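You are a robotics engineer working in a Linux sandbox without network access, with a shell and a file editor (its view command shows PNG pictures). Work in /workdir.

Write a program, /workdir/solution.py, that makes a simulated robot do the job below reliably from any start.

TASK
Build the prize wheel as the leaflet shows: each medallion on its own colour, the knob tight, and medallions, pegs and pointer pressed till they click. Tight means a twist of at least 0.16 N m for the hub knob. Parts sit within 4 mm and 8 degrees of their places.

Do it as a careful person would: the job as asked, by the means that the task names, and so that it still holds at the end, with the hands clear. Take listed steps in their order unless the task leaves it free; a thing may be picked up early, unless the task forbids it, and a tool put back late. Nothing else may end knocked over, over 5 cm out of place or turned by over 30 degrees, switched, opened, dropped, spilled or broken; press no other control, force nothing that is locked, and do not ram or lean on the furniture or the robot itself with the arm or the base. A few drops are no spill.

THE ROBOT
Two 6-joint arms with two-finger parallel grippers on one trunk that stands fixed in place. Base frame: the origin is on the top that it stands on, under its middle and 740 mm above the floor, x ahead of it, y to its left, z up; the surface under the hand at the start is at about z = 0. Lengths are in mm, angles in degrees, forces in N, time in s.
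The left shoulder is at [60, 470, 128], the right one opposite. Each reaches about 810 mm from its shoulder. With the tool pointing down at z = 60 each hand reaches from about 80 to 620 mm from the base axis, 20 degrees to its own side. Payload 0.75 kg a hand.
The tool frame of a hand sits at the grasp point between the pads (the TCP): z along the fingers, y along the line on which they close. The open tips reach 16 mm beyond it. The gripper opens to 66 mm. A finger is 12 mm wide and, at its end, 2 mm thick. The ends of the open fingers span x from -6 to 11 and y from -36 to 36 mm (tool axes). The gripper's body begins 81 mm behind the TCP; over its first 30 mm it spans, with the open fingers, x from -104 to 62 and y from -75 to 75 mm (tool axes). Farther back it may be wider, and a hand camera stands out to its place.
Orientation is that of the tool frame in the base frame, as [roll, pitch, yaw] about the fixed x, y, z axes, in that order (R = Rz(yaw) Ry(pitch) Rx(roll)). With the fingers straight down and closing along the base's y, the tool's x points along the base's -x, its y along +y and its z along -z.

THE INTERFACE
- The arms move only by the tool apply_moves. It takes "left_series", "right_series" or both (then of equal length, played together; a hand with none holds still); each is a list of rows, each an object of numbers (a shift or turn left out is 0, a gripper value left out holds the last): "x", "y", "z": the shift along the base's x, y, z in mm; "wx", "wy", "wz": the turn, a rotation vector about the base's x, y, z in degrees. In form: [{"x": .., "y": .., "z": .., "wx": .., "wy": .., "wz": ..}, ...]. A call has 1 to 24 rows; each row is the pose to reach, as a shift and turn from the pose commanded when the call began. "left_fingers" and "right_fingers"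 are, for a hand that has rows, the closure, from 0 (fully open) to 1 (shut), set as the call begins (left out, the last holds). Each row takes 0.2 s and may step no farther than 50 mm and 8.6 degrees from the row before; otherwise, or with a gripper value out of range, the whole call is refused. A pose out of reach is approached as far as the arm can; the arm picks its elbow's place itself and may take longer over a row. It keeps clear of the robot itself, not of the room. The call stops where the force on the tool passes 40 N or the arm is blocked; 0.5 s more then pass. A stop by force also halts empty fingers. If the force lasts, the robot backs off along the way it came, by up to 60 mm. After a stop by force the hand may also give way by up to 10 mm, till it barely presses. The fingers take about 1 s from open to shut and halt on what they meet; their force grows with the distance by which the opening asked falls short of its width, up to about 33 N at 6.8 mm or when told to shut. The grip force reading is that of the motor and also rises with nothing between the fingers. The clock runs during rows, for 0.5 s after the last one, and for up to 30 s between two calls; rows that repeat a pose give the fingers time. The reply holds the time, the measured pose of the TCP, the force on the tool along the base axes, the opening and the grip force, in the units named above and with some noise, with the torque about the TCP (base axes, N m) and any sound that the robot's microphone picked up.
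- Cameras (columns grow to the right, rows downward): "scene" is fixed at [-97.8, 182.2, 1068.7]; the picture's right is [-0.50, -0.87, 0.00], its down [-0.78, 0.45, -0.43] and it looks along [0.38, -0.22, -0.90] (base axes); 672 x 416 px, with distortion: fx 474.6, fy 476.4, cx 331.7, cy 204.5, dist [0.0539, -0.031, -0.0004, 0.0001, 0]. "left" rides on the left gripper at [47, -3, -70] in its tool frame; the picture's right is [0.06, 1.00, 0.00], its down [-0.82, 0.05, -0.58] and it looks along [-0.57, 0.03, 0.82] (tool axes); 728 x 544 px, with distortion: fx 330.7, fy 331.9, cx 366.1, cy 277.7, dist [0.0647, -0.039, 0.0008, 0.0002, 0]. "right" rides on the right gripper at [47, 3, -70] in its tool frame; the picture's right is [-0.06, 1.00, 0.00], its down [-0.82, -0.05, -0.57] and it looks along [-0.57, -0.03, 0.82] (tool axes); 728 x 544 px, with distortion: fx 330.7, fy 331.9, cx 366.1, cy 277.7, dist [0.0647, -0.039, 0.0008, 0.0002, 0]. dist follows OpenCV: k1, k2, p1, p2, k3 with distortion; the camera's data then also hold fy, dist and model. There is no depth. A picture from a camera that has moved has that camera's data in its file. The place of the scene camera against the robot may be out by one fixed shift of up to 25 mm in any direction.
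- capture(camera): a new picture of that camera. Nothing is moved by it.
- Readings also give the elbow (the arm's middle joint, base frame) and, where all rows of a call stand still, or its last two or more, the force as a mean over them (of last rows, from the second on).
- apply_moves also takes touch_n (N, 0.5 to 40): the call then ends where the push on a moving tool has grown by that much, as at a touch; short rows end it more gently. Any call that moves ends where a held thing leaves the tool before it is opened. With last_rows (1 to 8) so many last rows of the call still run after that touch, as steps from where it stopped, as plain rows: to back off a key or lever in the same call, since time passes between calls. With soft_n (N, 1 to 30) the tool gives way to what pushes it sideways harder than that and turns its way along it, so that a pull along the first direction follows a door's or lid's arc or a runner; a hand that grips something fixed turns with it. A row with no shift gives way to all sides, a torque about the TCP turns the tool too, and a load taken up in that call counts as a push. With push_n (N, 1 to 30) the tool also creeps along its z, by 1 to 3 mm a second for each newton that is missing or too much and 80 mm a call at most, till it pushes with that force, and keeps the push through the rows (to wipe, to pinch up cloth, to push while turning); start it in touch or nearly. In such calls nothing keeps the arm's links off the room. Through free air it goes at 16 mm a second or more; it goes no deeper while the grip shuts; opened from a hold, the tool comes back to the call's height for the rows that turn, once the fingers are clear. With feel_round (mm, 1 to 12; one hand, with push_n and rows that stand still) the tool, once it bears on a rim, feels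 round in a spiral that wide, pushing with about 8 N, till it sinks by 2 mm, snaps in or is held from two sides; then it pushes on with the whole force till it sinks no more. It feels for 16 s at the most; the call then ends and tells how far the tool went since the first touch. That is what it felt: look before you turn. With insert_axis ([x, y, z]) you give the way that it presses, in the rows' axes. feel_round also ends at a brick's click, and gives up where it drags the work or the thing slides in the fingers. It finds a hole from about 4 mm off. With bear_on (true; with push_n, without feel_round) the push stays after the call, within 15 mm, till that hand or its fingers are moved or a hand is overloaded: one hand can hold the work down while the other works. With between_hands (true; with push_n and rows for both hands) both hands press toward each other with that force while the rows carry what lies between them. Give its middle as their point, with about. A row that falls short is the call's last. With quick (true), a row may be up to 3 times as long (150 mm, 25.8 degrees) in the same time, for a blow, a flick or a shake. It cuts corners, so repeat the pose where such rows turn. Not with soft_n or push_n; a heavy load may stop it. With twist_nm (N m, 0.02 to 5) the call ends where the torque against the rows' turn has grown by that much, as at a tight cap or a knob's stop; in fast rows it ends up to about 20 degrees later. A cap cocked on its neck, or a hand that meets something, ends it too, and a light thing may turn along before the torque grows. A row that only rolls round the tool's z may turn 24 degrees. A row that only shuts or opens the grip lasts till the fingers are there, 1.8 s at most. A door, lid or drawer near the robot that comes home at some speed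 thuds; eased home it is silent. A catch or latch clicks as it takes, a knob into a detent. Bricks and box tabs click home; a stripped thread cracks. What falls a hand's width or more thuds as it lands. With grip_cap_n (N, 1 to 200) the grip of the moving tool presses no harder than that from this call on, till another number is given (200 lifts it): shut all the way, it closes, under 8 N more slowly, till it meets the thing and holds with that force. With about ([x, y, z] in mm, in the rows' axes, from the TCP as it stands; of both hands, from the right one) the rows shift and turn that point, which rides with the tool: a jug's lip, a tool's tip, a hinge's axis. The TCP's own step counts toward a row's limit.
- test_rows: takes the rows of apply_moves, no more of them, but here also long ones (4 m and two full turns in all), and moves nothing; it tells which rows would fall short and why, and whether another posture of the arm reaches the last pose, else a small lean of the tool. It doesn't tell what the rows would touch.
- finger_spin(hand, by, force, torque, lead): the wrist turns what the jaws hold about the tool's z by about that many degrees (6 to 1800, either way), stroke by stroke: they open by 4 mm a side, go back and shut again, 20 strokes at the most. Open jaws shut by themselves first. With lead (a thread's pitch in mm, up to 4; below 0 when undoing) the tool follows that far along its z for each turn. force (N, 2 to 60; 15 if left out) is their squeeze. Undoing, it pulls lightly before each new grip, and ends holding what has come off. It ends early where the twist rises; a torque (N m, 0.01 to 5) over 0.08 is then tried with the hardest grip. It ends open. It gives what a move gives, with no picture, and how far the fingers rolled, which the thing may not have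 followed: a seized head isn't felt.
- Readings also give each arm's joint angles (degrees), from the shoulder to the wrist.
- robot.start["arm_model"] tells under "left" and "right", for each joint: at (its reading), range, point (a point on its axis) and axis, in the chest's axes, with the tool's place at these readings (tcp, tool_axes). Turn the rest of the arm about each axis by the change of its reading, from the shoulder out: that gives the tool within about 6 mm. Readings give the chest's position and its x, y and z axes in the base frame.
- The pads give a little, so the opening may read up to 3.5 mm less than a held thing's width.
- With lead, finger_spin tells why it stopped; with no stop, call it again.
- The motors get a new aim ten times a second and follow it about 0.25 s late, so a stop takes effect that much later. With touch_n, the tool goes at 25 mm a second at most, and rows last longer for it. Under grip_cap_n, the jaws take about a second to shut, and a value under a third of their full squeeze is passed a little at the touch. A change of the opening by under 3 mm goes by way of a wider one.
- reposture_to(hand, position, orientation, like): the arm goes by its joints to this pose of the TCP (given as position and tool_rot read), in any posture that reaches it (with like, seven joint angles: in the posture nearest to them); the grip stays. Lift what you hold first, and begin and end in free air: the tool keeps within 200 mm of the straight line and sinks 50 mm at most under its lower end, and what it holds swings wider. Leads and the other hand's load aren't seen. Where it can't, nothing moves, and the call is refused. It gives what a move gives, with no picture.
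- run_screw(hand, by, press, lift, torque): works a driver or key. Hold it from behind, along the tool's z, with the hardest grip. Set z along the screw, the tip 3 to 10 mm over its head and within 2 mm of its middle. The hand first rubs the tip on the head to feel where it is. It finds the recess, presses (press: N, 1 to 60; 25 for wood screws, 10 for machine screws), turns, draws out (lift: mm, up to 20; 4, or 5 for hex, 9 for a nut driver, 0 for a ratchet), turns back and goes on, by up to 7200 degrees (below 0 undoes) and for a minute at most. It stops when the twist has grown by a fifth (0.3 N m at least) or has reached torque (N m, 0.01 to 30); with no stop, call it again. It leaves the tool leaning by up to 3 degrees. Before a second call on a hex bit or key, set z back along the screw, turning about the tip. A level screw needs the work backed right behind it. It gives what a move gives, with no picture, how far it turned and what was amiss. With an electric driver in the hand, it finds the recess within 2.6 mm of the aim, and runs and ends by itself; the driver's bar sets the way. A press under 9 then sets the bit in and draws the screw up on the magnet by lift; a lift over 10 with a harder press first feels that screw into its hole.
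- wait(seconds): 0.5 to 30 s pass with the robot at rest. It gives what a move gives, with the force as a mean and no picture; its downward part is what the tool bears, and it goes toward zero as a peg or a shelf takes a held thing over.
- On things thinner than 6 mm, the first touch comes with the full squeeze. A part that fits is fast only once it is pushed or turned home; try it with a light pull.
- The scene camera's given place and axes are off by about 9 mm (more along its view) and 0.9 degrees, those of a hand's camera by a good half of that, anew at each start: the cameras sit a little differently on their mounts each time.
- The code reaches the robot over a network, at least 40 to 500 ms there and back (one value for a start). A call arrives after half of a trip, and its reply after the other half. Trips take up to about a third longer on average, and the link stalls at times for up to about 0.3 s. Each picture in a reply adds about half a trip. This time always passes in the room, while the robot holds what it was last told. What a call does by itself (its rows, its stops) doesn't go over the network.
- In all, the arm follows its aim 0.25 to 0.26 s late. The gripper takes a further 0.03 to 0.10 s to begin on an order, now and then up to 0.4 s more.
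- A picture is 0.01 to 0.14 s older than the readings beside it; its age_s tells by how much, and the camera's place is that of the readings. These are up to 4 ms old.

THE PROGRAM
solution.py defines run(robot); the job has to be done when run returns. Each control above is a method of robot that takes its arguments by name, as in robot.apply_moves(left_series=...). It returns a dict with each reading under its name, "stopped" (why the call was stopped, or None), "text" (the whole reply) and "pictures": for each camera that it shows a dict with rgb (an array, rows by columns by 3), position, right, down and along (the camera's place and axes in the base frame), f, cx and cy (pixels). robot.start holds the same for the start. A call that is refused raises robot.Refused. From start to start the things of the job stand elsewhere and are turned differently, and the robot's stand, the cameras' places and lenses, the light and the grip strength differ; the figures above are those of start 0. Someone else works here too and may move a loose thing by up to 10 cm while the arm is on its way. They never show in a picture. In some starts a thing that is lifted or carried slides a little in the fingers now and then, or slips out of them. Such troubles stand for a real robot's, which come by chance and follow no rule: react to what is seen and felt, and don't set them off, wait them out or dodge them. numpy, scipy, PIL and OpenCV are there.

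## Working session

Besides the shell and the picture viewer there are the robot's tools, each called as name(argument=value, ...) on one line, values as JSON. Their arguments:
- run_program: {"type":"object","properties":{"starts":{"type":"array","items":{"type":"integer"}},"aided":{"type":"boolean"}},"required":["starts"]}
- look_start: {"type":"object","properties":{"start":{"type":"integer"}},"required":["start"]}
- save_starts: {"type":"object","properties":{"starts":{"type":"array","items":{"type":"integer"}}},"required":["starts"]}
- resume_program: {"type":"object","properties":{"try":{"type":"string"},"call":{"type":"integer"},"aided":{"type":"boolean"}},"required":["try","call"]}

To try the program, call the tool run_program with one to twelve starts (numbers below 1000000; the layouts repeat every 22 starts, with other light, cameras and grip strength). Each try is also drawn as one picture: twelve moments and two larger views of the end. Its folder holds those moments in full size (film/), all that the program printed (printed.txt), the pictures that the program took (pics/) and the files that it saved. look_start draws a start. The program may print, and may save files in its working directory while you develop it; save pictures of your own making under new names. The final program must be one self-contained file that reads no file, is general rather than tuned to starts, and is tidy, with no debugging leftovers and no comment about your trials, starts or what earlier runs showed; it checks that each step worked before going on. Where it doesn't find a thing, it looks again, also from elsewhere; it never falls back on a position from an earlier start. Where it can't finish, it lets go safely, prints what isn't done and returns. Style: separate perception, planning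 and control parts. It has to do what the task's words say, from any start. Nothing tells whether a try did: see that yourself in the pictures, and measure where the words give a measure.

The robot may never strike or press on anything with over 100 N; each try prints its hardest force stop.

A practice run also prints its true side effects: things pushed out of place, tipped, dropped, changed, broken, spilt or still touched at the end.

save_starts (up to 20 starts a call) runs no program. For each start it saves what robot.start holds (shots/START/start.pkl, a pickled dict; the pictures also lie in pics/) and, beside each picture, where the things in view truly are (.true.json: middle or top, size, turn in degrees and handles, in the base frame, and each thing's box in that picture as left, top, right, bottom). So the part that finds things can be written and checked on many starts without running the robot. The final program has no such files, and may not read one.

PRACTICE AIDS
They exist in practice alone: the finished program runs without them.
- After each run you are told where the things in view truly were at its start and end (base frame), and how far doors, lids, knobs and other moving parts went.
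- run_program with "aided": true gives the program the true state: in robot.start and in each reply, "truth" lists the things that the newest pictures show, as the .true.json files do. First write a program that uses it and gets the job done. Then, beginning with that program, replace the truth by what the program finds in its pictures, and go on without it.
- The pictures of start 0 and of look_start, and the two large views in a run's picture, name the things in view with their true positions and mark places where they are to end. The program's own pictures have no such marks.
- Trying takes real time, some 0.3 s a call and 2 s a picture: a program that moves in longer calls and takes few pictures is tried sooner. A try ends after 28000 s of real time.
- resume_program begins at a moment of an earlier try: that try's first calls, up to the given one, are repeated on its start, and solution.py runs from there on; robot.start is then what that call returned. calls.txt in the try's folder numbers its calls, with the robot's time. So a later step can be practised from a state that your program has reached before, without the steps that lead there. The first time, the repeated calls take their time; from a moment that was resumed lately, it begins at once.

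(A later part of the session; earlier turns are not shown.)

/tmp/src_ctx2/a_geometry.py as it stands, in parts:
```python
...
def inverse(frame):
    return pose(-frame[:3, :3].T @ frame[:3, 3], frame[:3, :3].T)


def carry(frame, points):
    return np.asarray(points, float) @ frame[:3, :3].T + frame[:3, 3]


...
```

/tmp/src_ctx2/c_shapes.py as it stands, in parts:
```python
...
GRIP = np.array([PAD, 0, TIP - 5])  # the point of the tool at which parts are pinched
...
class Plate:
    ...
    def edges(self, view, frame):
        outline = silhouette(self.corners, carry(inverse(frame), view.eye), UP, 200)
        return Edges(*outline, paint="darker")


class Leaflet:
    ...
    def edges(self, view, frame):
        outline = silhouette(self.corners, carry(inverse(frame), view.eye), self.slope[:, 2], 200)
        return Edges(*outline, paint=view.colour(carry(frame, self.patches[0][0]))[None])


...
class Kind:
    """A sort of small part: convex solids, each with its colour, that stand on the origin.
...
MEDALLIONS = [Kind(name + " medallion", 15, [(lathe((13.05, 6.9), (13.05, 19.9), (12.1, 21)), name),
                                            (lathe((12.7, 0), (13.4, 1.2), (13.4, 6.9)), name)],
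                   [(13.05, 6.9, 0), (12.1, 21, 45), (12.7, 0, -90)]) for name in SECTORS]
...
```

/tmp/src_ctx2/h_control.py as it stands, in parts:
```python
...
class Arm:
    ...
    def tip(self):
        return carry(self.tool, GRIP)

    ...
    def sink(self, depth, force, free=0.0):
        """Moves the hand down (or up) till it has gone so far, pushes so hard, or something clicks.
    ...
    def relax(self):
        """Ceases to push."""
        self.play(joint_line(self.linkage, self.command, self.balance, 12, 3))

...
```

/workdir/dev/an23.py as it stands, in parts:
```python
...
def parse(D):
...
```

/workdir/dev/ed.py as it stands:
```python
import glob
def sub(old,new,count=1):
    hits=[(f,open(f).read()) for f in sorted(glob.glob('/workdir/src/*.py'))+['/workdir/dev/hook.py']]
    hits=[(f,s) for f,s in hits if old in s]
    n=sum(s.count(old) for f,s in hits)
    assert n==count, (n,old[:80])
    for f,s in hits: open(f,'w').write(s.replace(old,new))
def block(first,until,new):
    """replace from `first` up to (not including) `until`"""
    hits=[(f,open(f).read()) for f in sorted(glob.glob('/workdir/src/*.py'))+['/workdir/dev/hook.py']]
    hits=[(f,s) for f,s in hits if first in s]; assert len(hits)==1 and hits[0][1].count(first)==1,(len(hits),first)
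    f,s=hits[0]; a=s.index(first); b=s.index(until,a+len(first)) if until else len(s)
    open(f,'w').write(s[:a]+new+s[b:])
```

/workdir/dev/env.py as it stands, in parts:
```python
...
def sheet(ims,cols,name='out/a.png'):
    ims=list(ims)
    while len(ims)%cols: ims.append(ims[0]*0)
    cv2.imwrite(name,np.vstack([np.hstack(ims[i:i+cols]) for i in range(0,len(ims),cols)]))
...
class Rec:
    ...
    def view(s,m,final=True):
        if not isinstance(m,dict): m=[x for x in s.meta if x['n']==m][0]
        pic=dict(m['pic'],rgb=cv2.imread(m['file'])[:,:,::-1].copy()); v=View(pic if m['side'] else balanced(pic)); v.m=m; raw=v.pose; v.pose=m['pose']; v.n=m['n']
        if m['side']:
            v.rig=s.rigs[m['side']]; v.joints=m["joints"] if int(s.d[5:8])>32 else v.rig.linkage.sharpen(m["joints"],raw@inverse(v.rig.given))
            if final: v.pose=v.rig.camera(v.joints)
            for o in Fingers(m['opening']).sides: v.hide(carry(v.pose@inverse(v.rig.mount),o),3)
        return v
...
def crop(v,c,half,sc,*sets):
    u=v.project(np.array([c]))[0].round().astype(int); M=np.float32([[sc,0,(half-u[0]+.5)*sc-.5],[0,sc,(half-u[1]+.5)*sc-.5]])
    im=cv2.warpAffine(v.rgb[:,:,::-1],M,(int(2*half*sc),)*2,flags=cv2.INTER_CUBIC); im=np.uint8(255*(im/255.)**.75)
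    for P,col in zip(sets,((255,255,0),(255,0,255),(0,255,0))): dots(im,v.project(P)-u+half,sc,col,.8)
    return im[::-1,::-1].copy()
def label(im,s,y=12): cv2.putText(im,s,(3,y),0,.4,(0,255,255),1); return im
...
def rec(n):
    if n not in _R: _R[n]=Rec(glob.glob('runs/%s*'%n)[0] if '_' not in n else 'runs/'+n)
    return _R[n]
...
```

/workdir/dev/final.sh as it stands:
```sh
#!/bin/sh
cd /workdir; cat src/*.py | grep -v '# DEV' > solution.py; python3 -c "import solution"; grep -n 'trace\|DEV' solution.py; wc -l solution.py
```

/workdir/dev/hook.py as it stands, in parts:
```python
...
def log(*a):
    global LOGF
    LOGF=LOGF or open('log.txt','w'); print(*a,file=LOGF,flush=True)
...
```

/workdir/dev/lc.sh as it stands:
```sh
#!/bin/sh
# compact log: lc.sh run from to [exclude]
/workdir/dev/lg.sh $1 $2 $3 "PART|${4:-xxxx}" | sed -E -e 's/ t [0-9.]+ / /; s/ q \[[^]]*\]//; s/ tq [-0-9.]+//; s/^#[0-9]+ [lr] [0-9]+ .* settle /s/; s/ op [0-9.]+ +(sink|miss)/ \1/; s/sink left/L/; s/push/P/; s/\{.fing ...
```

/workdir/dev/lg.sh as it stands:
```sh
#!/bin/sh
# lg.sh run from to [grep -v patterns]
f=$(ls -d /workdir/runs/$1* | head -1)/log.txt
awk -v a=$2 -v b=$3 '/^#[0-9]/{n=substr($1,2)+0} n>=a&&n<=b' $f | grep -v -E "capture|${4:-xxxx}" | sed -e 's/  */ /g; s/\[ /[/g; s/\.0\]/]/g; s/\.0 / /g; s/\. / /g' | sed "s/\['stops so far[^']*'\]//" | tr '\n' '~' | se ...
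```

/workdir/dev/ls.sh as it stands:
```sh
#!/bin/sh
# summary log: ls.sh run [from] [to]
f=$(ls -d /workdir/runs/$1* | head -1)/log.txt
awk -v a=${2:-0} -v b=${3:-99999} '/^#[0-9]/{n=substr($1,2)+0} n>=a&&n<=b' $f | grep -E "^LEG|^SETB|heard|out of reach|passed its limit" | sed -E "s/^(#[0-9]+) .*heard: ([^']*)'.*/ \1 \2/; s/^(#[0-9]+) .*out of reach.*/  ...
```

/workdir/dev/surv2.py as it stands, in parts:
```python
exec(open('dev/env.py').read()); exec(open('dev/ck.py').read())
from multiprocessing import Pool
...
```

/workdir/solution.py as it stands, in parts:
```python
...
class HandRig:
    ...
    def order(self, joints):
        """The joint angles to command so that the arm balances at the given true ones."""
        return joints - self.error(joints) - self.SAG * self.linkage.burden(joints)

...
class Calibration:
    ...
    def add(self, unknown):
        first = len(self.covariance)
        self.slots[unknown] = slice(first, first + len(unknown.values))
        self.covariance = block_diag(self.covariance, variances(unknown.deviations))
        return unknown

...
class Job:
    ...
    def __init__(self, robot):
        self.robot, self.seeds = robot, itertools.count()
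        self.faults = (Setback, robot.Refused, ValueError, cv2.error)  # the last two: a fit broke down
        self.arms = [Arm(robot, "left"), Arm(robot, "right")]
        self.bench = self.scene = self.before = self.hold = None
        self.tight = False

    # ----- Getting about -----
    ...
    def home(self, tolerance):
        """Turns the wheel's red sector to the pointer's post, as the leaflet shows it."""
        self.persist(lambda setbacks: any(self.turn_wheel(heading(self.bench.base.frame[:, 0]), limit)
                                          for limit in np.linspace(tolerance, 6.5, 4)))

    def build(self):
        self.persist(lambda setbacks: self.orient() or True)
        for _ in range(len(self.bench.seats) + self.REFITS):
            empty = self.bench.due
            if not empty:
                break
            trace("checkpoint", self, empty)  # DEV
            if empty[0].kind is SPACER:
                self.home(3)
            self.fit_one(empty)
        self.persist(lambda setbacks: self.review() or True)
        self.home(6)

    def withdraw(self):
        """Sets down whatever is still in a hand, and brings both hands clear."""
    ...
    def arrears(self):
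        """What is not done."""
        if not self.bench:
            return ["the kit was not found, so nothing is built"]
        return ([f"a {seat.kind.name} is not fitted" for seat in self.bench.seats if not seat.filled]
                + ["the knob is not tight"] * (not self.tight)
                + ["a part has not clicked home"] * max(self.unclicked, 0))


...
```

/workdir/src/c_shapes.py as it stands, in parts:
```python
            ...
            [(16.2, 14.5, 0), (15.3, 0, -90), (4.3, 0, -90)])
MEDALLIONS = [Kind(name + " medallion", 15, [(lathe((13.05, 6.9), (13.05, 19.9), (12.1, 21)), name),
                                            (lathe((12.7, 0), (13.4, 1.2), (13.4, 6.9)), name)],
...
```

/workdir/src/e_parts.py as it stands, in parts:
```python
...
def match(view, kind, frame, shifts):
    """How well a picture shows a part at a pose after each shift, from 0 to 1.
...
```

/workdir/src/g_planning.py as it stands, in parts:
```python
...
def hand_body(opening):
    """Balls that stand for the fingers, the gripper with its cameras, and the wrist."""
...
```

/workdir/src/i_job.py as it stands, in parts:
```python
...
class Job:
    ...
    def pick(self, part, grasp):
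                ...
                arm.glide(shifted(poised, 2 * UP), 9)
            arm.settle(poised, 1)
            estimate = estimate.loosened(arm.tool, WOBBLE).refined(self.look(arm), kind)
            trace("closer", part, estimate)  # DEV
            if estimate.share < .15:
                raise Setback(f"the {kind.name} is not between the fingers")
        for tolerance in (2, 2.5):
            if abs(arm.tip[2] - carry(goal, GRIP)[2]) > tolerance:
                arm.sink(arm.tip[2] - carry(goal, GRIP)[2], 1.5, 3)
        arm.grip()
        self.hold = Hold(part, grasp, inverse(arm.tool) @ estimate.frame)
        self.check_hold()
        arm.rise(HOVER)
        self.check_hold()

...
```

```bash
cd /workdir; echo 666; dev/lc.sh 057_start666 405 510 | grep -vE "^#[0-9]+ [lr] [124] \[" | sed -E 's/ sight Wheel doubt [0-9.]+ m [0-9]+ sh/ W/; s/ sight Plate.*//' | cut -c1-260; echo 679;  dev/lc.sh 057_start679 555 575 | cut -c1-200; grep -c snap runs/057_*/log.txt; grep -c "pop" runs/057_*/log.txt | tr '\n' ' '
```

```text
666
 CLOSER 0.79 [-0.4 -0.4 -0.2 0.1 -0 -0.3] ERR [1 0.2 -3.4] tilt 0/0 L 2.1 P -4.7
#407 l 1 F1.0} [139.9 -138.9 19.8] f [-2.5 10.6 1.4] op 25.5 
#409 l 4 go
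#410 l 14 go s[0.8 1.5 -1.5]
 HOLD 0.76 [-0.6 0.1 0.6 -0.3 -0.5] 0.76 [-0.8 0.1 1 -0.4 -0.5] ERR [1.9 0.2 -1.6] tilt 0/1 W 0.57 [1.5 -0.6 -0.6 -0 -0.2 -0.6] LINE way [0.6 -0.9 -40.5] target [397.8 110.9 41.3] sh 0.57
#413 l 4 go s[-0.4 0.7 -0.5] s[0 0.2 -0.4]
 HOLD 0.76 [0 0 0.1 -0.2 0.5] 0.76 [0 0 0.2 -0.2 0.5] ERR [2.1 1 -1.4] tilt 0/1 W 0.57 [0.2 0 -0.2 0.1 0.2 0] LINE way [0.7 -0.8 -0.1] target [398 111 41] sh 0.57 s[-1.1 -0.4 -0.8] s[-0.6 -1.3 0.4] s[-1.2 -0.8 -0.5] s[-1.3 0.1 -0.1] s[0.9 -0.6 -0.6]
 HOLD 0.76 [0.1 -0 0.2 -0.2 0.7] 0.76 [0.1 0 0.4 -0.3 0.8] ERR [1.6 0.7 -1.1] tilt 0/1 W 0.57 [0.2 -0.2 0.1 -0 0 0] LINE way [-0.7 0.4 0.7] target [398.2 110.7 41.1] sh 0.57 L 19.3 P -5.2
#428 l 2 go s[-0.5 -0.2 1.2]
 HOLD 0.78 [-0.2 0 0.4 -0.2 0.3] 0.78 [-0.3 0.1 0.5 -0.3 0.2] ERR [1.7 0.1 -1.7] tilt 0/1 W 0.56 [-0.6 -0.6 -0 -0 -0 -3.8] LINE way [-0.4 -0.6 -10.7] target [400.6 108.1 41] sh 0.56
#431 l 1 go s[0.4 0.4 0.2]
 HOLD 0.77 [0 0 0.2 -0.2 0.5] 0.77 [-0 0.1 0.3 -0.2 0.5] ERR [1.6 0.1 -1.2] tilt 0/1 W 0.50 [0.1 -0.1 -0.1 -0 0.1 0] LINE way [-0.2 -0.7 -0.4] target [400.7 108 40.9] sh 0.50 L 20.4 P -4.2
#439 l 3 [404.9 107 68.3] f [-1.6 1.1 0.4] op 25.5 
#440 l 2 go s[0.4 -0.1 -1]
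 HOLD 0.77 [-0.1 0 0.3 -0.2 0.2] 0.77 [-0.3 0.1 0.5 -0.3 0.2] ERR [2.3 0.8 -1.7] tilt 0/1 W 0.49 [-0.1 0.2 -0 -0 -0 -7] LINE way [-2.5 -1.4 -8.9] target [405.8 103.9 40.9] sh 0.49
#443 l 1 go s[0.4 0.9 -0.5] s[1.1 -0.3 1.9] s[0.8 0.4 -1.2] s[-0.6 -0.4 -0.2]
 HOLD 0.77 [0.1 0 0.2 -0.2 0.6] 0.77 [0 0.1 0.3 -0.2 0.6] ERR [1.2 1.2 -1.8] tilt 0/1 W 0.55 [0.4 -0.3 0.1 -0.1 -0.1 -0.1] LINE way [1.1 -0.2 0.3] target [406.3 103.5 41.1] sh 0.55 s[-1.4 -0.7 -0.5] s[-1.9 -1.2 -1.5] s[-2.2 0.1 -0.8] s[0.1 -0.8 0.7]
 HOLD 0.77 [-0 0 0.2 -0.2 0.4] 0.76 [-0.1 0.1 0.4 -0.3 0.3] ERR [1.4 0.2 -0.7] tilt 1/2 W 0.55 [-0.4 0.1 0 -0 0 -0.1] LINE way [-0.6 1 -0.7] target [405.9 103.7 41.1] sh 0.55 s[0.9 -1.5 0.7] s[-1.1 -0.4 -0.3] s[-0.2 0.6 -0.3]
 HOLD 0.77 [0 0 0.2 -0.2 0.6] 0.77 [-0 0 0.3 -0.2 0.6] ERR [1.7 0.8 -1.7] tilt 0/1 W 0.57 [0.2 0 -0.2 0 -0 -0] LINE way [0.4 -0.7 0.2] target [406.1 103.7 40.9] sh 0.57 L 19.9 P -3.9
#463 l 3 [408 102.6 68.4] f [-2.8 2.3 -0.5] op 25.5 
#464 l 2 go s[0.1 -0.3 0.9]
 HOLD 0.77 [-0.2 0.1 0.4 -0.2 0.2] 0.77 [-0.3 0.1 0.5 -0.3 0.2] ERR [1.6 -0.1 -1.5] tilt 0/1 W 0.52 [-0.1 -0.2 0.2 -0 -0 -6.7] LINE way [1.2 -2.8 -10.8] target [410.5 98.8 41.1] sh 0.52
#467 l 1 go s[-0.5 0.7 -1.2] s[0.2 -0.1 0.4]
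 HOLD 0.76 [0 0 0.2 -0.2 0.4] 0.76 [-0 0 0.3 -0.2 0.5] ERR [1.8 1.1 -0.9] tilt 0/1 W 0.51 [-0.1 0.4 0 0 0 -0.1] LINE way [-0.1 0.2 -0.5] target [410.4 99.1 41.1] sh 0.51 L 20.5 P -4.4
#476 l 3 [414.3 94.7 68.4] f [-1.6 0.8 -0.2] op 25.5 
#477 l 2 go s[0.6 -1.2 1.2]
 HOLD 0.76 [-0.2 0 0.3 -0.2 0.2] 0.76 [-0.3 0 0.5 -0.2 0.2] ERR [2.4 0.5 -1] tilt 1/1 W 0.53 [-0.3 -0 0.1 -0 -0 -7]
SETBACK #479 the black medallion does not go in 
#481 l 4 go
LEG #481 black medallion [141 -139.8 7.6] up 1 cost 0.4 ('left', 20, 0) op 48 48 seat [397.8 110.9 41.8] turn 0
#482 l 1 go s[0.3 0.7 -0.1]
 HOLD 0.76 [-0.2 0.1 0.3 -0.3 0.2] 0.76 [-0.3 0.2 0.5 -0.4 0.1] ERR [2.1 0.9 -1.1] tilt 0/1 W 0.55 [-0.7 -0.6 -0.9 -0 -0.2 -24.9]
SETBACK #484 the seat of the black medallion has moved 
#486 l 1 go
LEG #486 black medallion [141 -139.8 7.6] up 1 cost 1.3 ('left', 20, 0) op 48 48 stage 1 [230 -75 0] turn 0
#487 l 12 go s[-1.9 1.3 -0.9]
 HOLD 0.71 [-0.3 0 0.5 -0.2 0.2] 0.71 [-0.4 0.1 0.7 -0.3 0.1] ERR [1.6 0.9 -2.7] tilt 0/0
#490 l 5 go s[0.4 -0.3 0] L 9.5 P -4.0
#495 l 4 F0.27} [225.9 -74.3 16.9] f [-0.1 0.1 -0.8] op 48.5 
#496 l 4 go
LEG #496 black medallion [230 -75 10.5] up 1 cost 0.4 ('left', 10, 0) op 48 48 seat [414 93.6 41.8] turn 0
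#497 l 24 [254.7 504.6 247.3] f [5.5 -1.2 3] op 48.5 
#498 l 2 go
#500 l 24 F0.27} [257 -56.6 88.7] f [-4.9 12.7 -1.2] op 48.5 
#501 l 1 go s[-0.2 -0.1 0.8]
 EXAM 0.83 0.69 [-0.6 -0.6 -2.3 -0.2 -0.4 0.1] ERR [1.3 0.4 -2.8] tilt 0/0
#504 l 6 go s[1.8 -0.9 2] s[1.5 -1.2 1.1] s[-0 -0.5 0.2]
 CLOSER 0.67 [0.5 -0.4 -0.4 0.1 -0.1 0.3] ERR [1.8 0 -3.2] tilt 0/0
#509 l 1 F1.0} [227.8 -77.8 25.7] f [-0.2 -2.3 0.4] op 25.1 
679
 EXAM 0.81 0.80 [-0.2 -0.6 -0.5 0.2 -0 -0.6] ERR [-4.4 -1.5 -1] tilt 0/0
#556 r 5 go s[1.5 0.5 -1.4] s[-0.7 -0 -1.4]
 CLOSER 0.79 [0.2 0.3 0.6 -0.2 0 0.3] ERR [-4.2 -1.2 -0.4] tilt 0/0
#560 r 1 F1.0} [159.5 -297.8 25.7] f [-1.1 -0.9 0] op 25.4 
#561 r 2 [159.6 -297.7 25.8] f [-1.8 -1 0.5] op 25.4 
#562 r 4 go
#563 r 15 go s[-1.5 -0.6 7.8]
 HOLD 0.78 [0.4 0.1 -0 -0 -0.2] 0.78 [0.5 0.1 -0.2 -0.1 -0.2] ERR [1.1 -3.7 0.1] tilt 0/0 sight Wheel doubt 7 m 90 sh 0.57 [0.6 -0 0.2 0 0 -0.1] LINE way [2 0.3 -44.6] target [316.8 115 42] sh 0.57
#566 r 5 go s[-1.2 -2.5 -10.6] s[0.4 2.2 6.3] s[1.2 -0.4 -1.4] s[2.4 2.7 6.7]
SETBACK #570 the right hand does not get to its place 
#571 r 1 [313.2 127.6 95] f [-7.9 -19.9 -2] op 25.4 
#572 r 3 go
LEG #572 yellow medallion [156.8 -300.2 10.6] up 1 cost 0.8 ('right', 20, 0) op 48 48 seat [316.8 115 41.8] turn 0
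#573 r 1 go s[0.9 0.5 -7.8]
 HOLD 0.78 [0.2 0 -0.1 0.1 -0.8] 0.78 [0.3 -0 -0.3 -0 -0.9] ERR [0.2 -3.6 0.7] tilt 0/1 sight Wheel doubt 7 m 72 sh 0.49 [-0.6 -0.2 0.5 -0 0.1 1.6] LINE way [-1.7 -2.4 -28.8] target [316.3 113.3 42.4]
runs/057_start661/log.txt:13
runs/057_start665/log.txt:13
runs/057_start666/log.txt:13
runs/057_start670/log.txt:14
runs/057_start673/log.txt:13
runs/057_start674/log.txt:14
runs/057_start676/log.txt:13
runs/057_start677/log.txt:13
runs/057_start678/log.txt:15
runs/057_start679/log.txt:13
runs/057_start661/log.txt:0 runs/057_start665/log.txt:0 runs/057_start666/log.txt:0 runs/057_start670/log.txt:1 runs/057_start673/log.txt:0 runs/057_start674/log.txt:1 runs/057_start676/log.txt:0 runs/057_start677/log.txt:0 runs/057_start678/log.txt:2 runs/057_start679/log.txt:0 
```

```bash
cd /workdir; dev/lc.sh 057_start666 421 440 "HOLD|sight|LINE" | cut -c1-120;  dev/ls.sh 057_start666 496 560; dev/lc.sh 057_start666 512 535 | sed -E 's/ sight Wheel doubt [0-9.]+ m [0-9]+ sh/ W/; s/ sight Plate.*//' | cut -c1-220; for s in 670 674 678; do echo $s; dev/ls.sh 057_start$s | grep -B1 -A1 pop; done
cat > /tmp/t5.py <<'E'
exec(open('dev/env.py').read())
ims=[]
R=rec('057_start666')
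for n in (422,430,433,442):
    v=R.view(n,False); g=[x for x in R.D['fits'] if x[0]==n and x[1]=='seated'][0]; k=MEDALLIONS[5]
    ims.append(label(crop(v,g[3][:3,3],120,1.6,carry(g[3],k.edges(v,g[3]).points)),str(n)))
sheet(ims,4)
E
python3 /tmp/t5.py
```

```text
s[0.9 -0.6 -0.6] L 19.3 P -5.2
#423 l 4 [397.3 111.5 68.7] f [-5.1 3.1 5.5] L 12.1 P 1.5
#424 l 4 [398 111 68.1] f [-4.9 4.9 8.8] L 11.4 P 3.8
#425 l 4 [399.2 110.3 67.8] f [-5.9 6.2 13.8] L 11.1 P 5.8
#426 l 4 [399.9 110.1 67.8] f [-2.5 3.8 13.9] L 11.1 P 7.1
#427 l 2 [400 110 68.2] f [-1 1.4 0.3] op 25.5 
#428 l 2 go s[-0.5 -0.2 1.2]
#431 l 1 go s[0.4 0.4 0.2] L 20.4 P -4.2
#434 l 4 [399.8 110 68.5] f [-6 7.9 3.8] L 12.1 P 1.2
#435 l 4 [400.9 109.2 68] f [-5.5 7 8.7] L 11.5 P 2.9
#436 l 4 [402.6 108.3 67.7] f [-4.5 7 13.3] L 11.2 P 5.3
#437 l 4 [403.7 107.7 67.7] f [-7.2 5.9 17.1] L 11.2 P 7.2
#438 l 4 [404 107.6 67.7] f [-5.4 6.3 15.7] L 11.2 P 8.1
#439 l 3 [404.9 107 68.3] f [-1.6 1.1 0.4] op 25.5 
#440 l 2 go
#496 black [230 -75 10] up 1 cost 0 (l 10, 0) seat [414 93 41] #523 snap
#526 white [144 -229 10] up 1 cost 0 (r 20, 0) seat [416 39 41] #547 snap
#550 blue [520 -371 10] up 1 cost 0 (r 10, 0) seat [368 8 41]
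#512 l 10 go s[-0.8 0.3 -1.7]
 HOLD 0.75 [-0.8 -0.2 -0.2 0.2 0.4] 0.75 [-0.8 -0.2 -0.1 0.2 0.5] ERR [1.6 1.5 -1.5] tilt 0/1 W 0.54 [-0.1 0.4 -1 -0.1 -0.1 -0.1] LINE way [3.1 6.6 -33.2] target [413.9 94 40.8] sh 0.54
#515 l 4 go s[-1.1 0.4 -0.6] s[0.9 0.1 0.3]
 HOLD 0.76 [-0.3 -0 -0.5 -0 1.3] 0.76 [-0.2 -0 -0.6 -0 1.3] ERR [1.5 1.8 -1.2] tilt 1/1 W 0.53 [-0.1 -0.2 0.1 0 0.1 0.1] LINE way [-1.3 -0.8 -0.5] target [413.8 93.8 40.8] sh 0.53 s[-0.9 -0.4 0.1] s[0.3 -0.6 1.1]
 HOLD 0.77 [-0.3 0 -0.4 -0.1 1.3] 0.77 [-0.3 0.1 -0.5 -0.1 1.3] ERR [1.8 1.5 -1.7] tilt 0/1 W 0.53 [0.2 0 -0.1 -0 0 0] LINE way [-0.2 0.7 -1.1] target [413.9 93.8 40.7] sh 0.53 L 21.1 P -4.7
#522 l 4 [412.8 90.6 71.8] f [-2.8 2.6 1.8] L 8.3 P -0.7
#523 l 4 [413.6 90.9 69] f [-4.9 4.1 4.7] op 25.1 ['heard: snap'] L 5.5 P 1.6
#524 l 1 [414.1 90.4 69.2] f [2.7 -4 2.2] op 25.1 
#525 l 4 F0.27} [414 90.4 69.3] f [-0.3 -0.9 -0.7] op 48.1 
#526 l 4 go
CHECKPOINT 526 red medallion real 1556 cpu 104
LEG #526 white medallion [144.1 -229.1 10.5] up 1 cost 0.4 ('right', 20, 0) op 48 48 seat [416.6 39 41.8] turn 0
#527 l 23 go
#529 r 15 go s[0.7 -0.3 -3.2]
 EXAM 0.71 0.65 [0.1 -0.4 0.6 -0.2 -0 0.1] ERR [2.2 0.5 0.1] tilt 0/0
#532 r 5 go s[0.7 0 -0.7]
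 CLOSER 0.71 [0 -0.2 -0.4 -0.1 0.1 0.9] ERR [2.2 0.3 -0.2] tilt 0/0
#535 r 1 F1.0} [142.9 -234.7 25.5] f [-0.8 -2.3 -0.7] op 25.3 
670
#394 black [496 -127 10] up 1 cost 0 (r 10, 0) seat [308 27 41] #420 snap
#423 yellow [193 -218 10] up 1 cost 0 (r 20, 0) seat [403 27 41] #455 snap #457 snap #458 pop
#459 blue [379 -236 14] up 1 cost 0 (r 10, 0) seat [329 7 41] turn 150
674
#323 red [389 -173 14] up 1 cost 0 (r 10, 0) seat [332 17 41] #342 snap
#345 yellow [208 -147 10] up 1 cost 0 (r 20, 0) seat [388 19 41] #366 snap #367 pop #376 snap
#378 green [393 -237 14] up 1 cost 0 (r 10, 0) seat [332 17 41] turn -120
678
#380 green [469 -144 10] up 1 cost 0 (r 10, 0) seat [295 55 41] #410 snap
#413 yellow [131 -175 10] up 1 cost 0 (r 20, 0) seat [259 99 41] #440 snap #442 pop #453 snap
#455 white [383 -277 14] up 1 cost 0 (r 10, 0) seat [293 57 41] turn -118
#465 white [383 -277 14] up 1 cost 0 (r 10, 0) seat [292 56 41] #487 snap
#490 black [172 -258 10] up 1 cost 0 (r 20, 0) seat [345 62 41] #517 snap #518 pop #519 snap
#520 red [352 -409 10] up 1 cost 0 (r 10, 0) seat [292 58 41] turn -119
```

View /workdir/out/a.png

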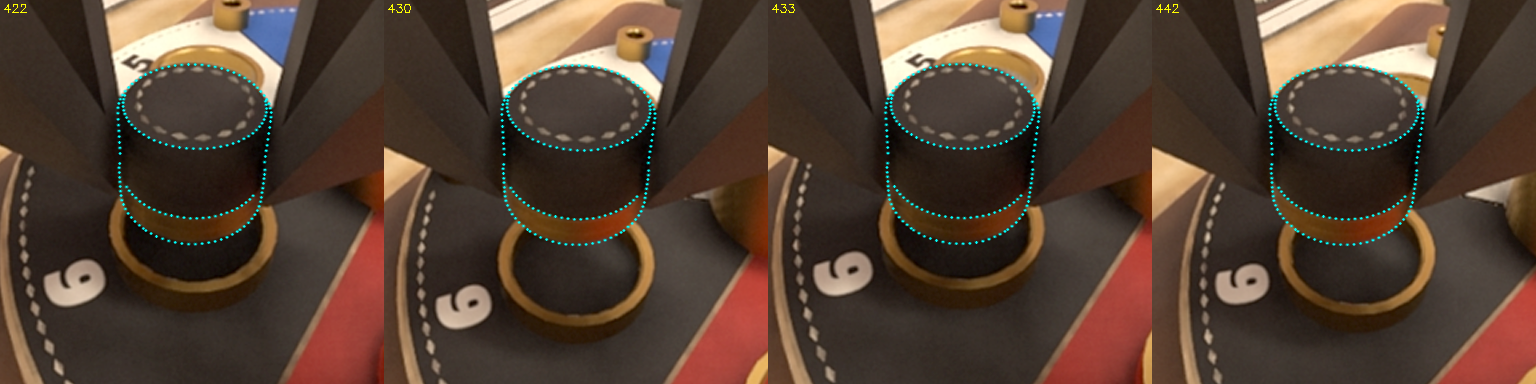

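```bash
cd /workdir; dev/lc.sh 057_start666 395 410 | cut -c1-160; cat > /tmp/t6.py <<'E'
exec(open('dev/env.py').read())
import re
rows=[]
for d in [x[5:] for x in sorted(glob.glob('runs/05[347]_*'))]:
    R=rec(d); M={m['n']:m for m in R.meta}; L=open('runs/'+d+'/log.txt').read().split('\n'); n=0; last=None; ev=[]
    F={x[0]:x for x in R.D['fits'] if x[1]=='seated'}
    cur=None
    for l in L:
        if l.startswith('#'): n=int(l.split()[0][1:])
        if l.startswith('LEG'): cur=dict(d=d,n=n,seat='seat' in l,ev='',low=None,line=l); rows.append(cur)
        if cur and 'HOLD' in l and n in F and not cur['ev']:
            m=M[n]; tool=m['pose']@inverse(m['mount']); cur['kind']=F[n][2]
            cur['low']=carry(inverse(F[n][3])@tool,hand_body(round(m['opening']))[:16,:3])[:,2].min(); cur['g']=carry(inverse(F[n][3])@tool,GRIP)[2]
        if cur and cur['low'] is not None:
            if 'heard' in l: cur['ev']+='S'*l.count('snap')+'P'*l.count('pop')
            if 'sink left' in l and not cur['ev'].endswith(('v','S','P')): cur['ev']+='v'
            if 'HOLD' in l and cur['ev'].endswith('v'): cur['ev']+='.'
for kind in ('medallion','peg','pointer'):
    rr=sorted([r for r in rows if r['seat'] and r['low'] is not None and r['kind'].endswith(kind)],key=lambda r:r['low'])
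    print(kind,len(rr),np.percentile([r['low'] for r in rr],[0,5,25,50,75,95,100]),np.percentile([r['g'] for r in rr],[0,5,25,50,75,95,100]))
    print('  lowest',[('%.1f'%r['low'],r['ev']) for r in rr[:22]])
    print('  odd',[(r['d'][9:],r['n'],'%.1f'%r['low'],r['ev']) for r in rr if r['ev']!='vS'])
E
python3 /tmp/t6.py
```

```text
#395 l 24 F0.27} [194.8 -89.7 246.3] f [-4.4 12.6 -4.7] op 47.9 
#396 l 6 go s[0.6 2.3 -1.3]
 EXAM 0.82 0.77 [-1.3 0.5 -2.7 0 -0.2 2.6] ERR [1.5 0.7 -3.2] tilt 0/0
#399 l 5 go s[1.3 -0.7 -0.2] s[-0.3 -2.5 2.1] s[-1.3 3.7 -3.8] s[-1.6 0.8 1.7] s[-0.6 -1.1 1.8]
 CLOSER 0.79 [-0.4 -0.4 -0.2 0.1 -0 -0.3] ERR [1 0.2 -3.4] tilt 0/0 L 2.1 P -4.7
#406 l 4 [141.2 -140.9 24.7] f [1.7 -1.3 3.8] L -2.1 P 0.5
#407 l 1 F1.0} [139.9 -138.9 19.8] f [-2.5 10.6 1.4] op 25.5 
#408 l 2 [139.9 -138.9 19.8] f [-2.4 8.7 0.9] op 25.5 
#409 l 4 go
#410 l 14 go
medallion 183 [ 1.68  6.69  7.75  8.45  9.19 10.01 11.12] [ 8.19 12.99 13.94 14.63 15.34 16.02 17.59]
  lowest [('1.7', ''), ('1.7', 'v.v.v.v.'), ('4.3', 'v.vS'), ('6.0', 'v.vS'), ('6.2', 'v.vS'), ('6.4', ''), ('6.5', 'vSSP'), ('6.6', 'v.vS'), ('6.6', 'vSPS'), ('6.7', 'vSPS'), ('6.8', 'v.v.vS'), ('6.8', 'v.vS'), ('6.8', 'v.vS'), ('6.8', 'vSPS'), ('6.9', 'v.vS'), ('6.9', 'v.vS'), ('7.0', 'vS'), ('7.0', 'v.vS'), ('7.1', 'vSPS'), ('7.1', 'v.vS'), ('7.1', 'vS'), ('7.2', 'v.vS')]
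  odd [('666', 481, '1.7', ''), ('666', 392, '1.7', 'v.v.v.v.'), ('241', 361, '4.3', 'v.vS'), ('559', 585, '6.0', 'v.vS'), ('679', 572, '6.2', 'v.vS'), ('679', 550, '6.4', ''), ('670', 423, '6.5', 'vSSP'), ('679', 455, '6.6', 'v.vS'), ('678', 413, '6.6', 'vSPS'), ('225', 481, '6.7', 'vSPS'), ('241', 500, '6.8', 'v.v.vS'), ('142', 385, '6.8', 'v.vS'), ('665', 388, '6.8', 'v.vS'), ('674', 345, '6.8', 'vSPS'), ('103', 502, '6.9', 'v.vS'), ('37', 332, '6.9', 'v.vS'), ('37', 480, '7.0', 'v.vS'), ('678', 490, '7.1', 'vSPS'), ('227', 566, '7.1', 'v.vS'), ('221', 495, '7.2', 'v.vS'), ('108', 459, '7.2', 'vSPS'), ('224', 350, '7.3', 'v.vS'), ('221', 444, '7.3', 'v.vS'), ('559', 695, '7.3', 'v.vS'), ('120', 405, '7.5', 'vSPS'), ('221', 413, '7.5', 'v.S'), ('676', 441, '7.6', 'v.vS'), ('231', 474, '7.6', 'v.S'), ('221', 538, '7.6', 'v.vS'), ('2', 304, '7.7', 'vSPS'), ('227', 677, '7.8', 'v.vS'), ('673', 505, '7.9', 'v.vS'), ('223', 584, '7.9', 'v.vS'), ('227', 525, '7.9', 'v.vS'), ('559', 749, '8.0', 'vSPS'), ('223', 636, '8.2', 'vSPS'), ('223', 494, '8.5', 'vSPS'), ('232', 358, '9.9', 'v.vS')]
peg 183 [ 5.8  10.4  11.93 12.75 13.46 14.54 15.78] [12.39 16.53 18.01 18.79 19.45 20.77 22.16]
  lowest [('5.8', ''), ('6.0', 'v.v.v.v.'), ('6.2', 'v.v.v.v.'), ('8.1', 'vS'), ('8.2', 'vS'), ('9.6', 'vS'), ('9.9', 'vS'), ('10.1', 'vS'), ('10.3', 'vS'), ('10.4', 'vS'), ('10.6', 'vS'), ('10.7', 'vS'), ('10.9', 'vS'), ('11.0', 'vS'), ('11.0', 'vS'), ('11.0', 'vS'), ('11.0', 'vS'), ('11.2', 'vS'), ('11.2', 'vS'), ('11.2', 'vS'), ('11.2', 'vS'), ('11.3', 'vS')]
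  odd [('142', 661, '5.8', ''), ('142', 666, '6.0', 'v.v.v.v.'), ('142', 568, '6.2', 'v.v.v.v.'), ('142', 921, '13.1', 'v.vS'), ('241', 679, '13.9', 'v.vS'), ('666', 782, '14.1', 'v.vS')]
pointer 30 [4.07 4.21 5.29 6.09 6.42 7.61 8.25] [10.19 10.57 11.21 11.88 12.17 12.79 13.38]
  lowest [('4.1', 'vS'), ('4.1', 'vS'), ('4.3', 'vS'), ('4.4', 'vS'), ('4.7', 'vS'), ('5.0', 'vS'), ('5.2', 'vSPS'), ('5.2', 'vS'), ('5.4', 'vS'), ('5.5', 'vS'), ('5.8', 'vS'), ('5.9', 'vS'), ('6.0', 'vS'), ('6.1', 'vS'), ('6.1', 'vS'), ('6.1', 'vS'), ('6.1', 'vS'), ('6.2', 'vS'), ('6.3', 'vS'), ('6.4', 'vS'), ('6.4', 'vSPS'), ('6.4', 'vS')]
  odd [('108', 792, '5.2', 'vSPS'), ('559', 1170, '6.4', 'vSPS')]
```

```bash
cd /workdir; python3 - <<'E'
import glob,re,numpy as np
A={True:[],False:[]}
for f in sorted(glob.glob('runs/05[347]*/log.txt')):
    prev=None; sunk=False
    for l in open(f):
        m=re.match(r"#(\d+) ([lr]) (\d+) (.*?) ?t [\d.]+ \[([^\]]*)\]",l)
        if 'sink left' in l: sunk=True
        if m:
            p=np.array(m[5].split(),float)
            if m[3]=='1' and "'fingers': 1.0" in m[4]: A[sunk].append(p[2]-prev[2])
            prev=p; sunk=False
for k,v in A.items(): print('after sink' if k else 'after settle',len(v),np.percentile(v,[0,1,5,25,50,95,100]).round(1))
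E
cat > /tmp/e4.py <<'E'
exec(open('/workdir/dev/ed.py').read())
sub('''                arm.sink(arm.tip[2] - carry(goal, GRIP)[2], 1.5, 3)
''','''                arm.sink(arm.tip[2] - carry(goal, GRIP)[2], 1.5, 3)
                arm.relax()
''')
sub('''Kind(name + " medallion", 15, ''','''Kind(name + " medallion", 17, ''')
E
python3 /tmp/e4.py; grep -n "\.pinch" src/*.py | cut -c1-170
```

```text
after sink 157 [-4.9 -3.  -1.5 -0.5 -0.2  0.1  1.1]
after settle 642 [-1.9 -0.6 -0.2  0.   0.1  0.4  2.1]
src/c_shapes.py:138:        self.name, self.pinch, self.solids, self.creases = name, pinch, solids, creases
src/f_bench.py:310:        rival_score, rival = fitted(turned(part.frame, UP * 180, carry(part.frame, UP * kind.pinch)))
src/f_bench.py:325:        axis, pinched = frame[:3, 2], carry(frame, UP * part.shape.pinch)
src/g_planning.py:252:            tool = self.frame @ pose(UP * kind.pinch, axes) @ pose(-GRIP)
src/g_planning.py:374:        tool = pose(carry(seat.frame, UP * (KNOB.pinch + 1)), hand_axes(yaw)) @ pose(-GRIP)
src/i_job.py:490:            height = 100 + (self.hold.part.shape.pinch if self.hold else 0)
```

```bash
cd /workdir; head -3 src/a_geometry.py; dev/final.sh; python3 - <<'E'
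import ast,re,collections
s=open('/workdir/solution.py').read(); t=ast.parse(s)
names=collections.Counter(re.findall(r'[A-Za-z_]\w*',re.sub(r'""".*?"""|#.*?$','',s,flags=re.S|re.M)))
defs=set()
for n in ast.walk(t):
    if isinstance(n,(ast.FunctionDef,ast.ClassDef)): defs.add(n.name)
    if isinstance(n,ast.Name) and isinstance(n.ctx,ast.Store): defs.add(n.id)
    if isinstance(n,ast.Attribute) and isinstance(n.ctx,ast.Store): defs.add(n.attr)
    if isinstance(n,ast.alias): defs.add(n.asname or n.name)
print('used once:',[d for d in defs if names[d]<2])
for f in ast.walk(t):
    if isinstance(f,ast.FunctionDef):
        st={n.id for n in ast.walk(f) if isinstance(n,ast.Name) and isinstance(n.ctx,ast.Store)}|{a.arg for a in f.args.args}
        ld={n.id for n in ast.walk(f) if isinstance(n,ast.Name) and isinstance(n.ctx,ast.Load)}
        u=st-ld-{'_','self'}
        if u: print(f.name,u)
print(max(map(len,s.split('\n'))),[i for i,l in enumerate(s.split('\n'),1) if len(l)>115])
print(re.findall(r'.*(?:open\(|truth|pickle|start \d|trial|earlier).*',s))
print('\n\n\n\n' in s)
E
grep -n "#" solution.py | grep -v "=====" | cut -c1-150
```

```text
import itertools
import re
from dataclasses import dataclass, replace
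659:    doubt = np.sqrt(np.trace(covariance[:3, :3]) + 3 * np.trace(covariance[3:, 3:]))
2617 solution.py
used once: []
edges {'view', 'frame'}
camera {'joints'}
sensitivity {'joints'}
press {'home'}
screw {'attempt', 'home', 'seat'}
112 []
['    def is_open(self, spot):', '            leads = [lead for lead in changed if 15 < length((lead - part.middle)[:2]) and bench.is_open(lead)]']
False
13:# Geometry. Lengths are in mm, angles in degrees, poses are 4 x 4 matrices.
199:# Shapes: what the kit's pieces and the robot's fingers look like.
202:# For each colour its tone (see `tone`) less that of the table's wood, and how far it scatters.
208:SHEEN = [(.14, .01, -.55), (.1, .11, .09)]  # of glossy black that mirrors the table
212:PAD, TIP = 3.3, 16.0  # tool x of the middle of the fingers, tool z of their ends
213:GRIP = np.array([PAD, 0, TIP - 5])  # the point of the tool at which parts are pinched
214:REST = np.array([0.0, -37, 119, 0, 98, 0])  # a folded posture with the hand high
216:AXLE_AT, POST_AT = pose([-20, 0, 22]), pose([102, 0, 22])  # on the base
457:# Perception, first part: pictures, and fitting shapes to them.
546:        paleness = np.clip((tones[..., 1] - .19) / .08, 0, 1)  # overexposed wood is nearly white too
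665:    if isinstance(shape, Wheel):  # its edges repeat with every sector; its colours don't
705:# Perception, second part: where the cameras and the large things truly are.
708:WOBBLE = (.4, .4, .4, .1, .1, .1)  # how far a calibrated camera's pose errs from picture to picture
728:    SAG = np.array([0, 1.02, .58, .5, .5, 0])  # degrees for each unit of burden
888:# Perception, third part: finding the small parts.
891:SURE = .7  # the score above which a part needs no second look
1057:            least = .33 if spot[2] < 10 else .5  # the wheel's own fittings resemble parts
1059:                toppled = frame[2, 2] < .9 and kind is not PEG  # which only a close look makes sure
1078:# Perception, fourth part: what is known about the bench and about the part in the hand.
1128:    entry: float  # how far above its place the part begins to fit closely
1129:    guides: list  # shapes on the holder, with their places, that show where the seat is
1130:    lead: float = 0.0  # how far a thinner tip stands out above the entry
1131:    lean: float = 20.0  # the hand's best lean
1177:        wall, lamp = self.leaflet.frame[0, 3] + 175, shoulders[0, 1] + 140  # behind and left of the table
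1180:        self.unseen = [Block(np.eye(4), 900, 900, SPACER.height)]  # till the parts are found
1368:        if start[2, 2] < -.7 and kind in MEDALLIONS:  # upside down, its colour hardly shows
1381:    if kind is PEG and lying:  # from afar, its ends are easily confused
1447:# Planning, first part: paths and viewpoints.
1450:FINGER_BALLS = 144  # the first rows of `hand_body`
1622:# Planning, second part: grasps, and the way of a part to its seat.
1625:HOVER = 45  # how far above a grasp the hand first looks at the part
1626:STANDOFF = 7  # how far above a seat's entry a part is lined up
1627:STROKE = 300  # degrees that the hand turns the knob at a time
1628:FORK = 42  # the opening with which the fingers pass over a medallion
1726:        self.limit = 6 + 4 * setbacks  # the cost of a grasp that is too awkward to try
1773:        if self.kind is WHEEL:  # there is room for it only where it was taken
1851:# Control, first part: moving one arm.
1857:    STIFFNESS = 2900  # of the shoulder, in N mm for each degree
1876:            if line.startswith("heard"):  # a part snaps home, and pops as it comes loose again
1937:        if short and not stopped:  # a row that falls short ends the call: go on from there
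2049:# Control, second part: the job.
2053:    PATIENCE = 12  # setbacks that are borne for one part
2054:    REFITS = 6  # how often a part may have to be fitted anew
2055:    TIGHT = .28  # N m beyond the wrist's own friction; .16 are asked
2056:    THREAD = 1.25  # mm that the knob sinks in one turn
2060:        self.faults = (Setback, robot.Refused, ValueError, cv2.error)  # the last two: a fit broke down
2065:    # ----- Getting about -----
2093:    # ----- Looking -----
2228:    # ----- Handling -----
2376:    # ----- Work on the fitted parts -----
2494:    # ----- The sequence -----
2502:        if not self.hold:  # against this picture, a part that gets away will stand out
2505:        if seat and part.shape is WHEEL:  # once in the hand, the wheel hides the axle
2567:            self.persist(lambda setbacks: self.review() or True)  # the wheel may have turned along
```

```bash
cd /workdir; cat > /tmp/e5.py <<'E'
exec(open('/workdir/dev/ed.py').read())
sub('''import itertools
import re
''','''"""Builds the prize wheel: bearing, wheel, knob, medallions, pegs, spacer and pointer, in that order.

Perception fits the kit's shapes to the pictures, and calibrates the cameras and arms on them.
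Planning chooses viewpoints, grasps and paths. Control moves the soft arms, checks each step by
sight, feel or sound, and looks and plans anew after a setback.
"""

import itertools
import re
''')
sub('''        self.tight = False
''','''        self.tight = self.aligned = False
''')
sub('''        self.home(6)
''','''        self.home(6)
        self.aligned = True
''')
sub('''                + ["a part has not clicked home"] * max(self.unclicked, 0))''','''                + ["a part has not clicked home"] * max(self.unclicked, 0)
                + ["the wheel and the pointer are not lined up"] * (not self.aligned))''')
E
python3 /tmp/e5.py; dev/final.sh; md5sum solution.py; cp solution.py /tmp/final_v1.py
```

```text
666:    doubt = np.sqrt(np.trace(covariance[:3, :3]) + 3 * np.trace(covariance[3:, 3:]))
2626 solution.py
3e00771398e955b9ba4274eea64968ee  solution.py
```

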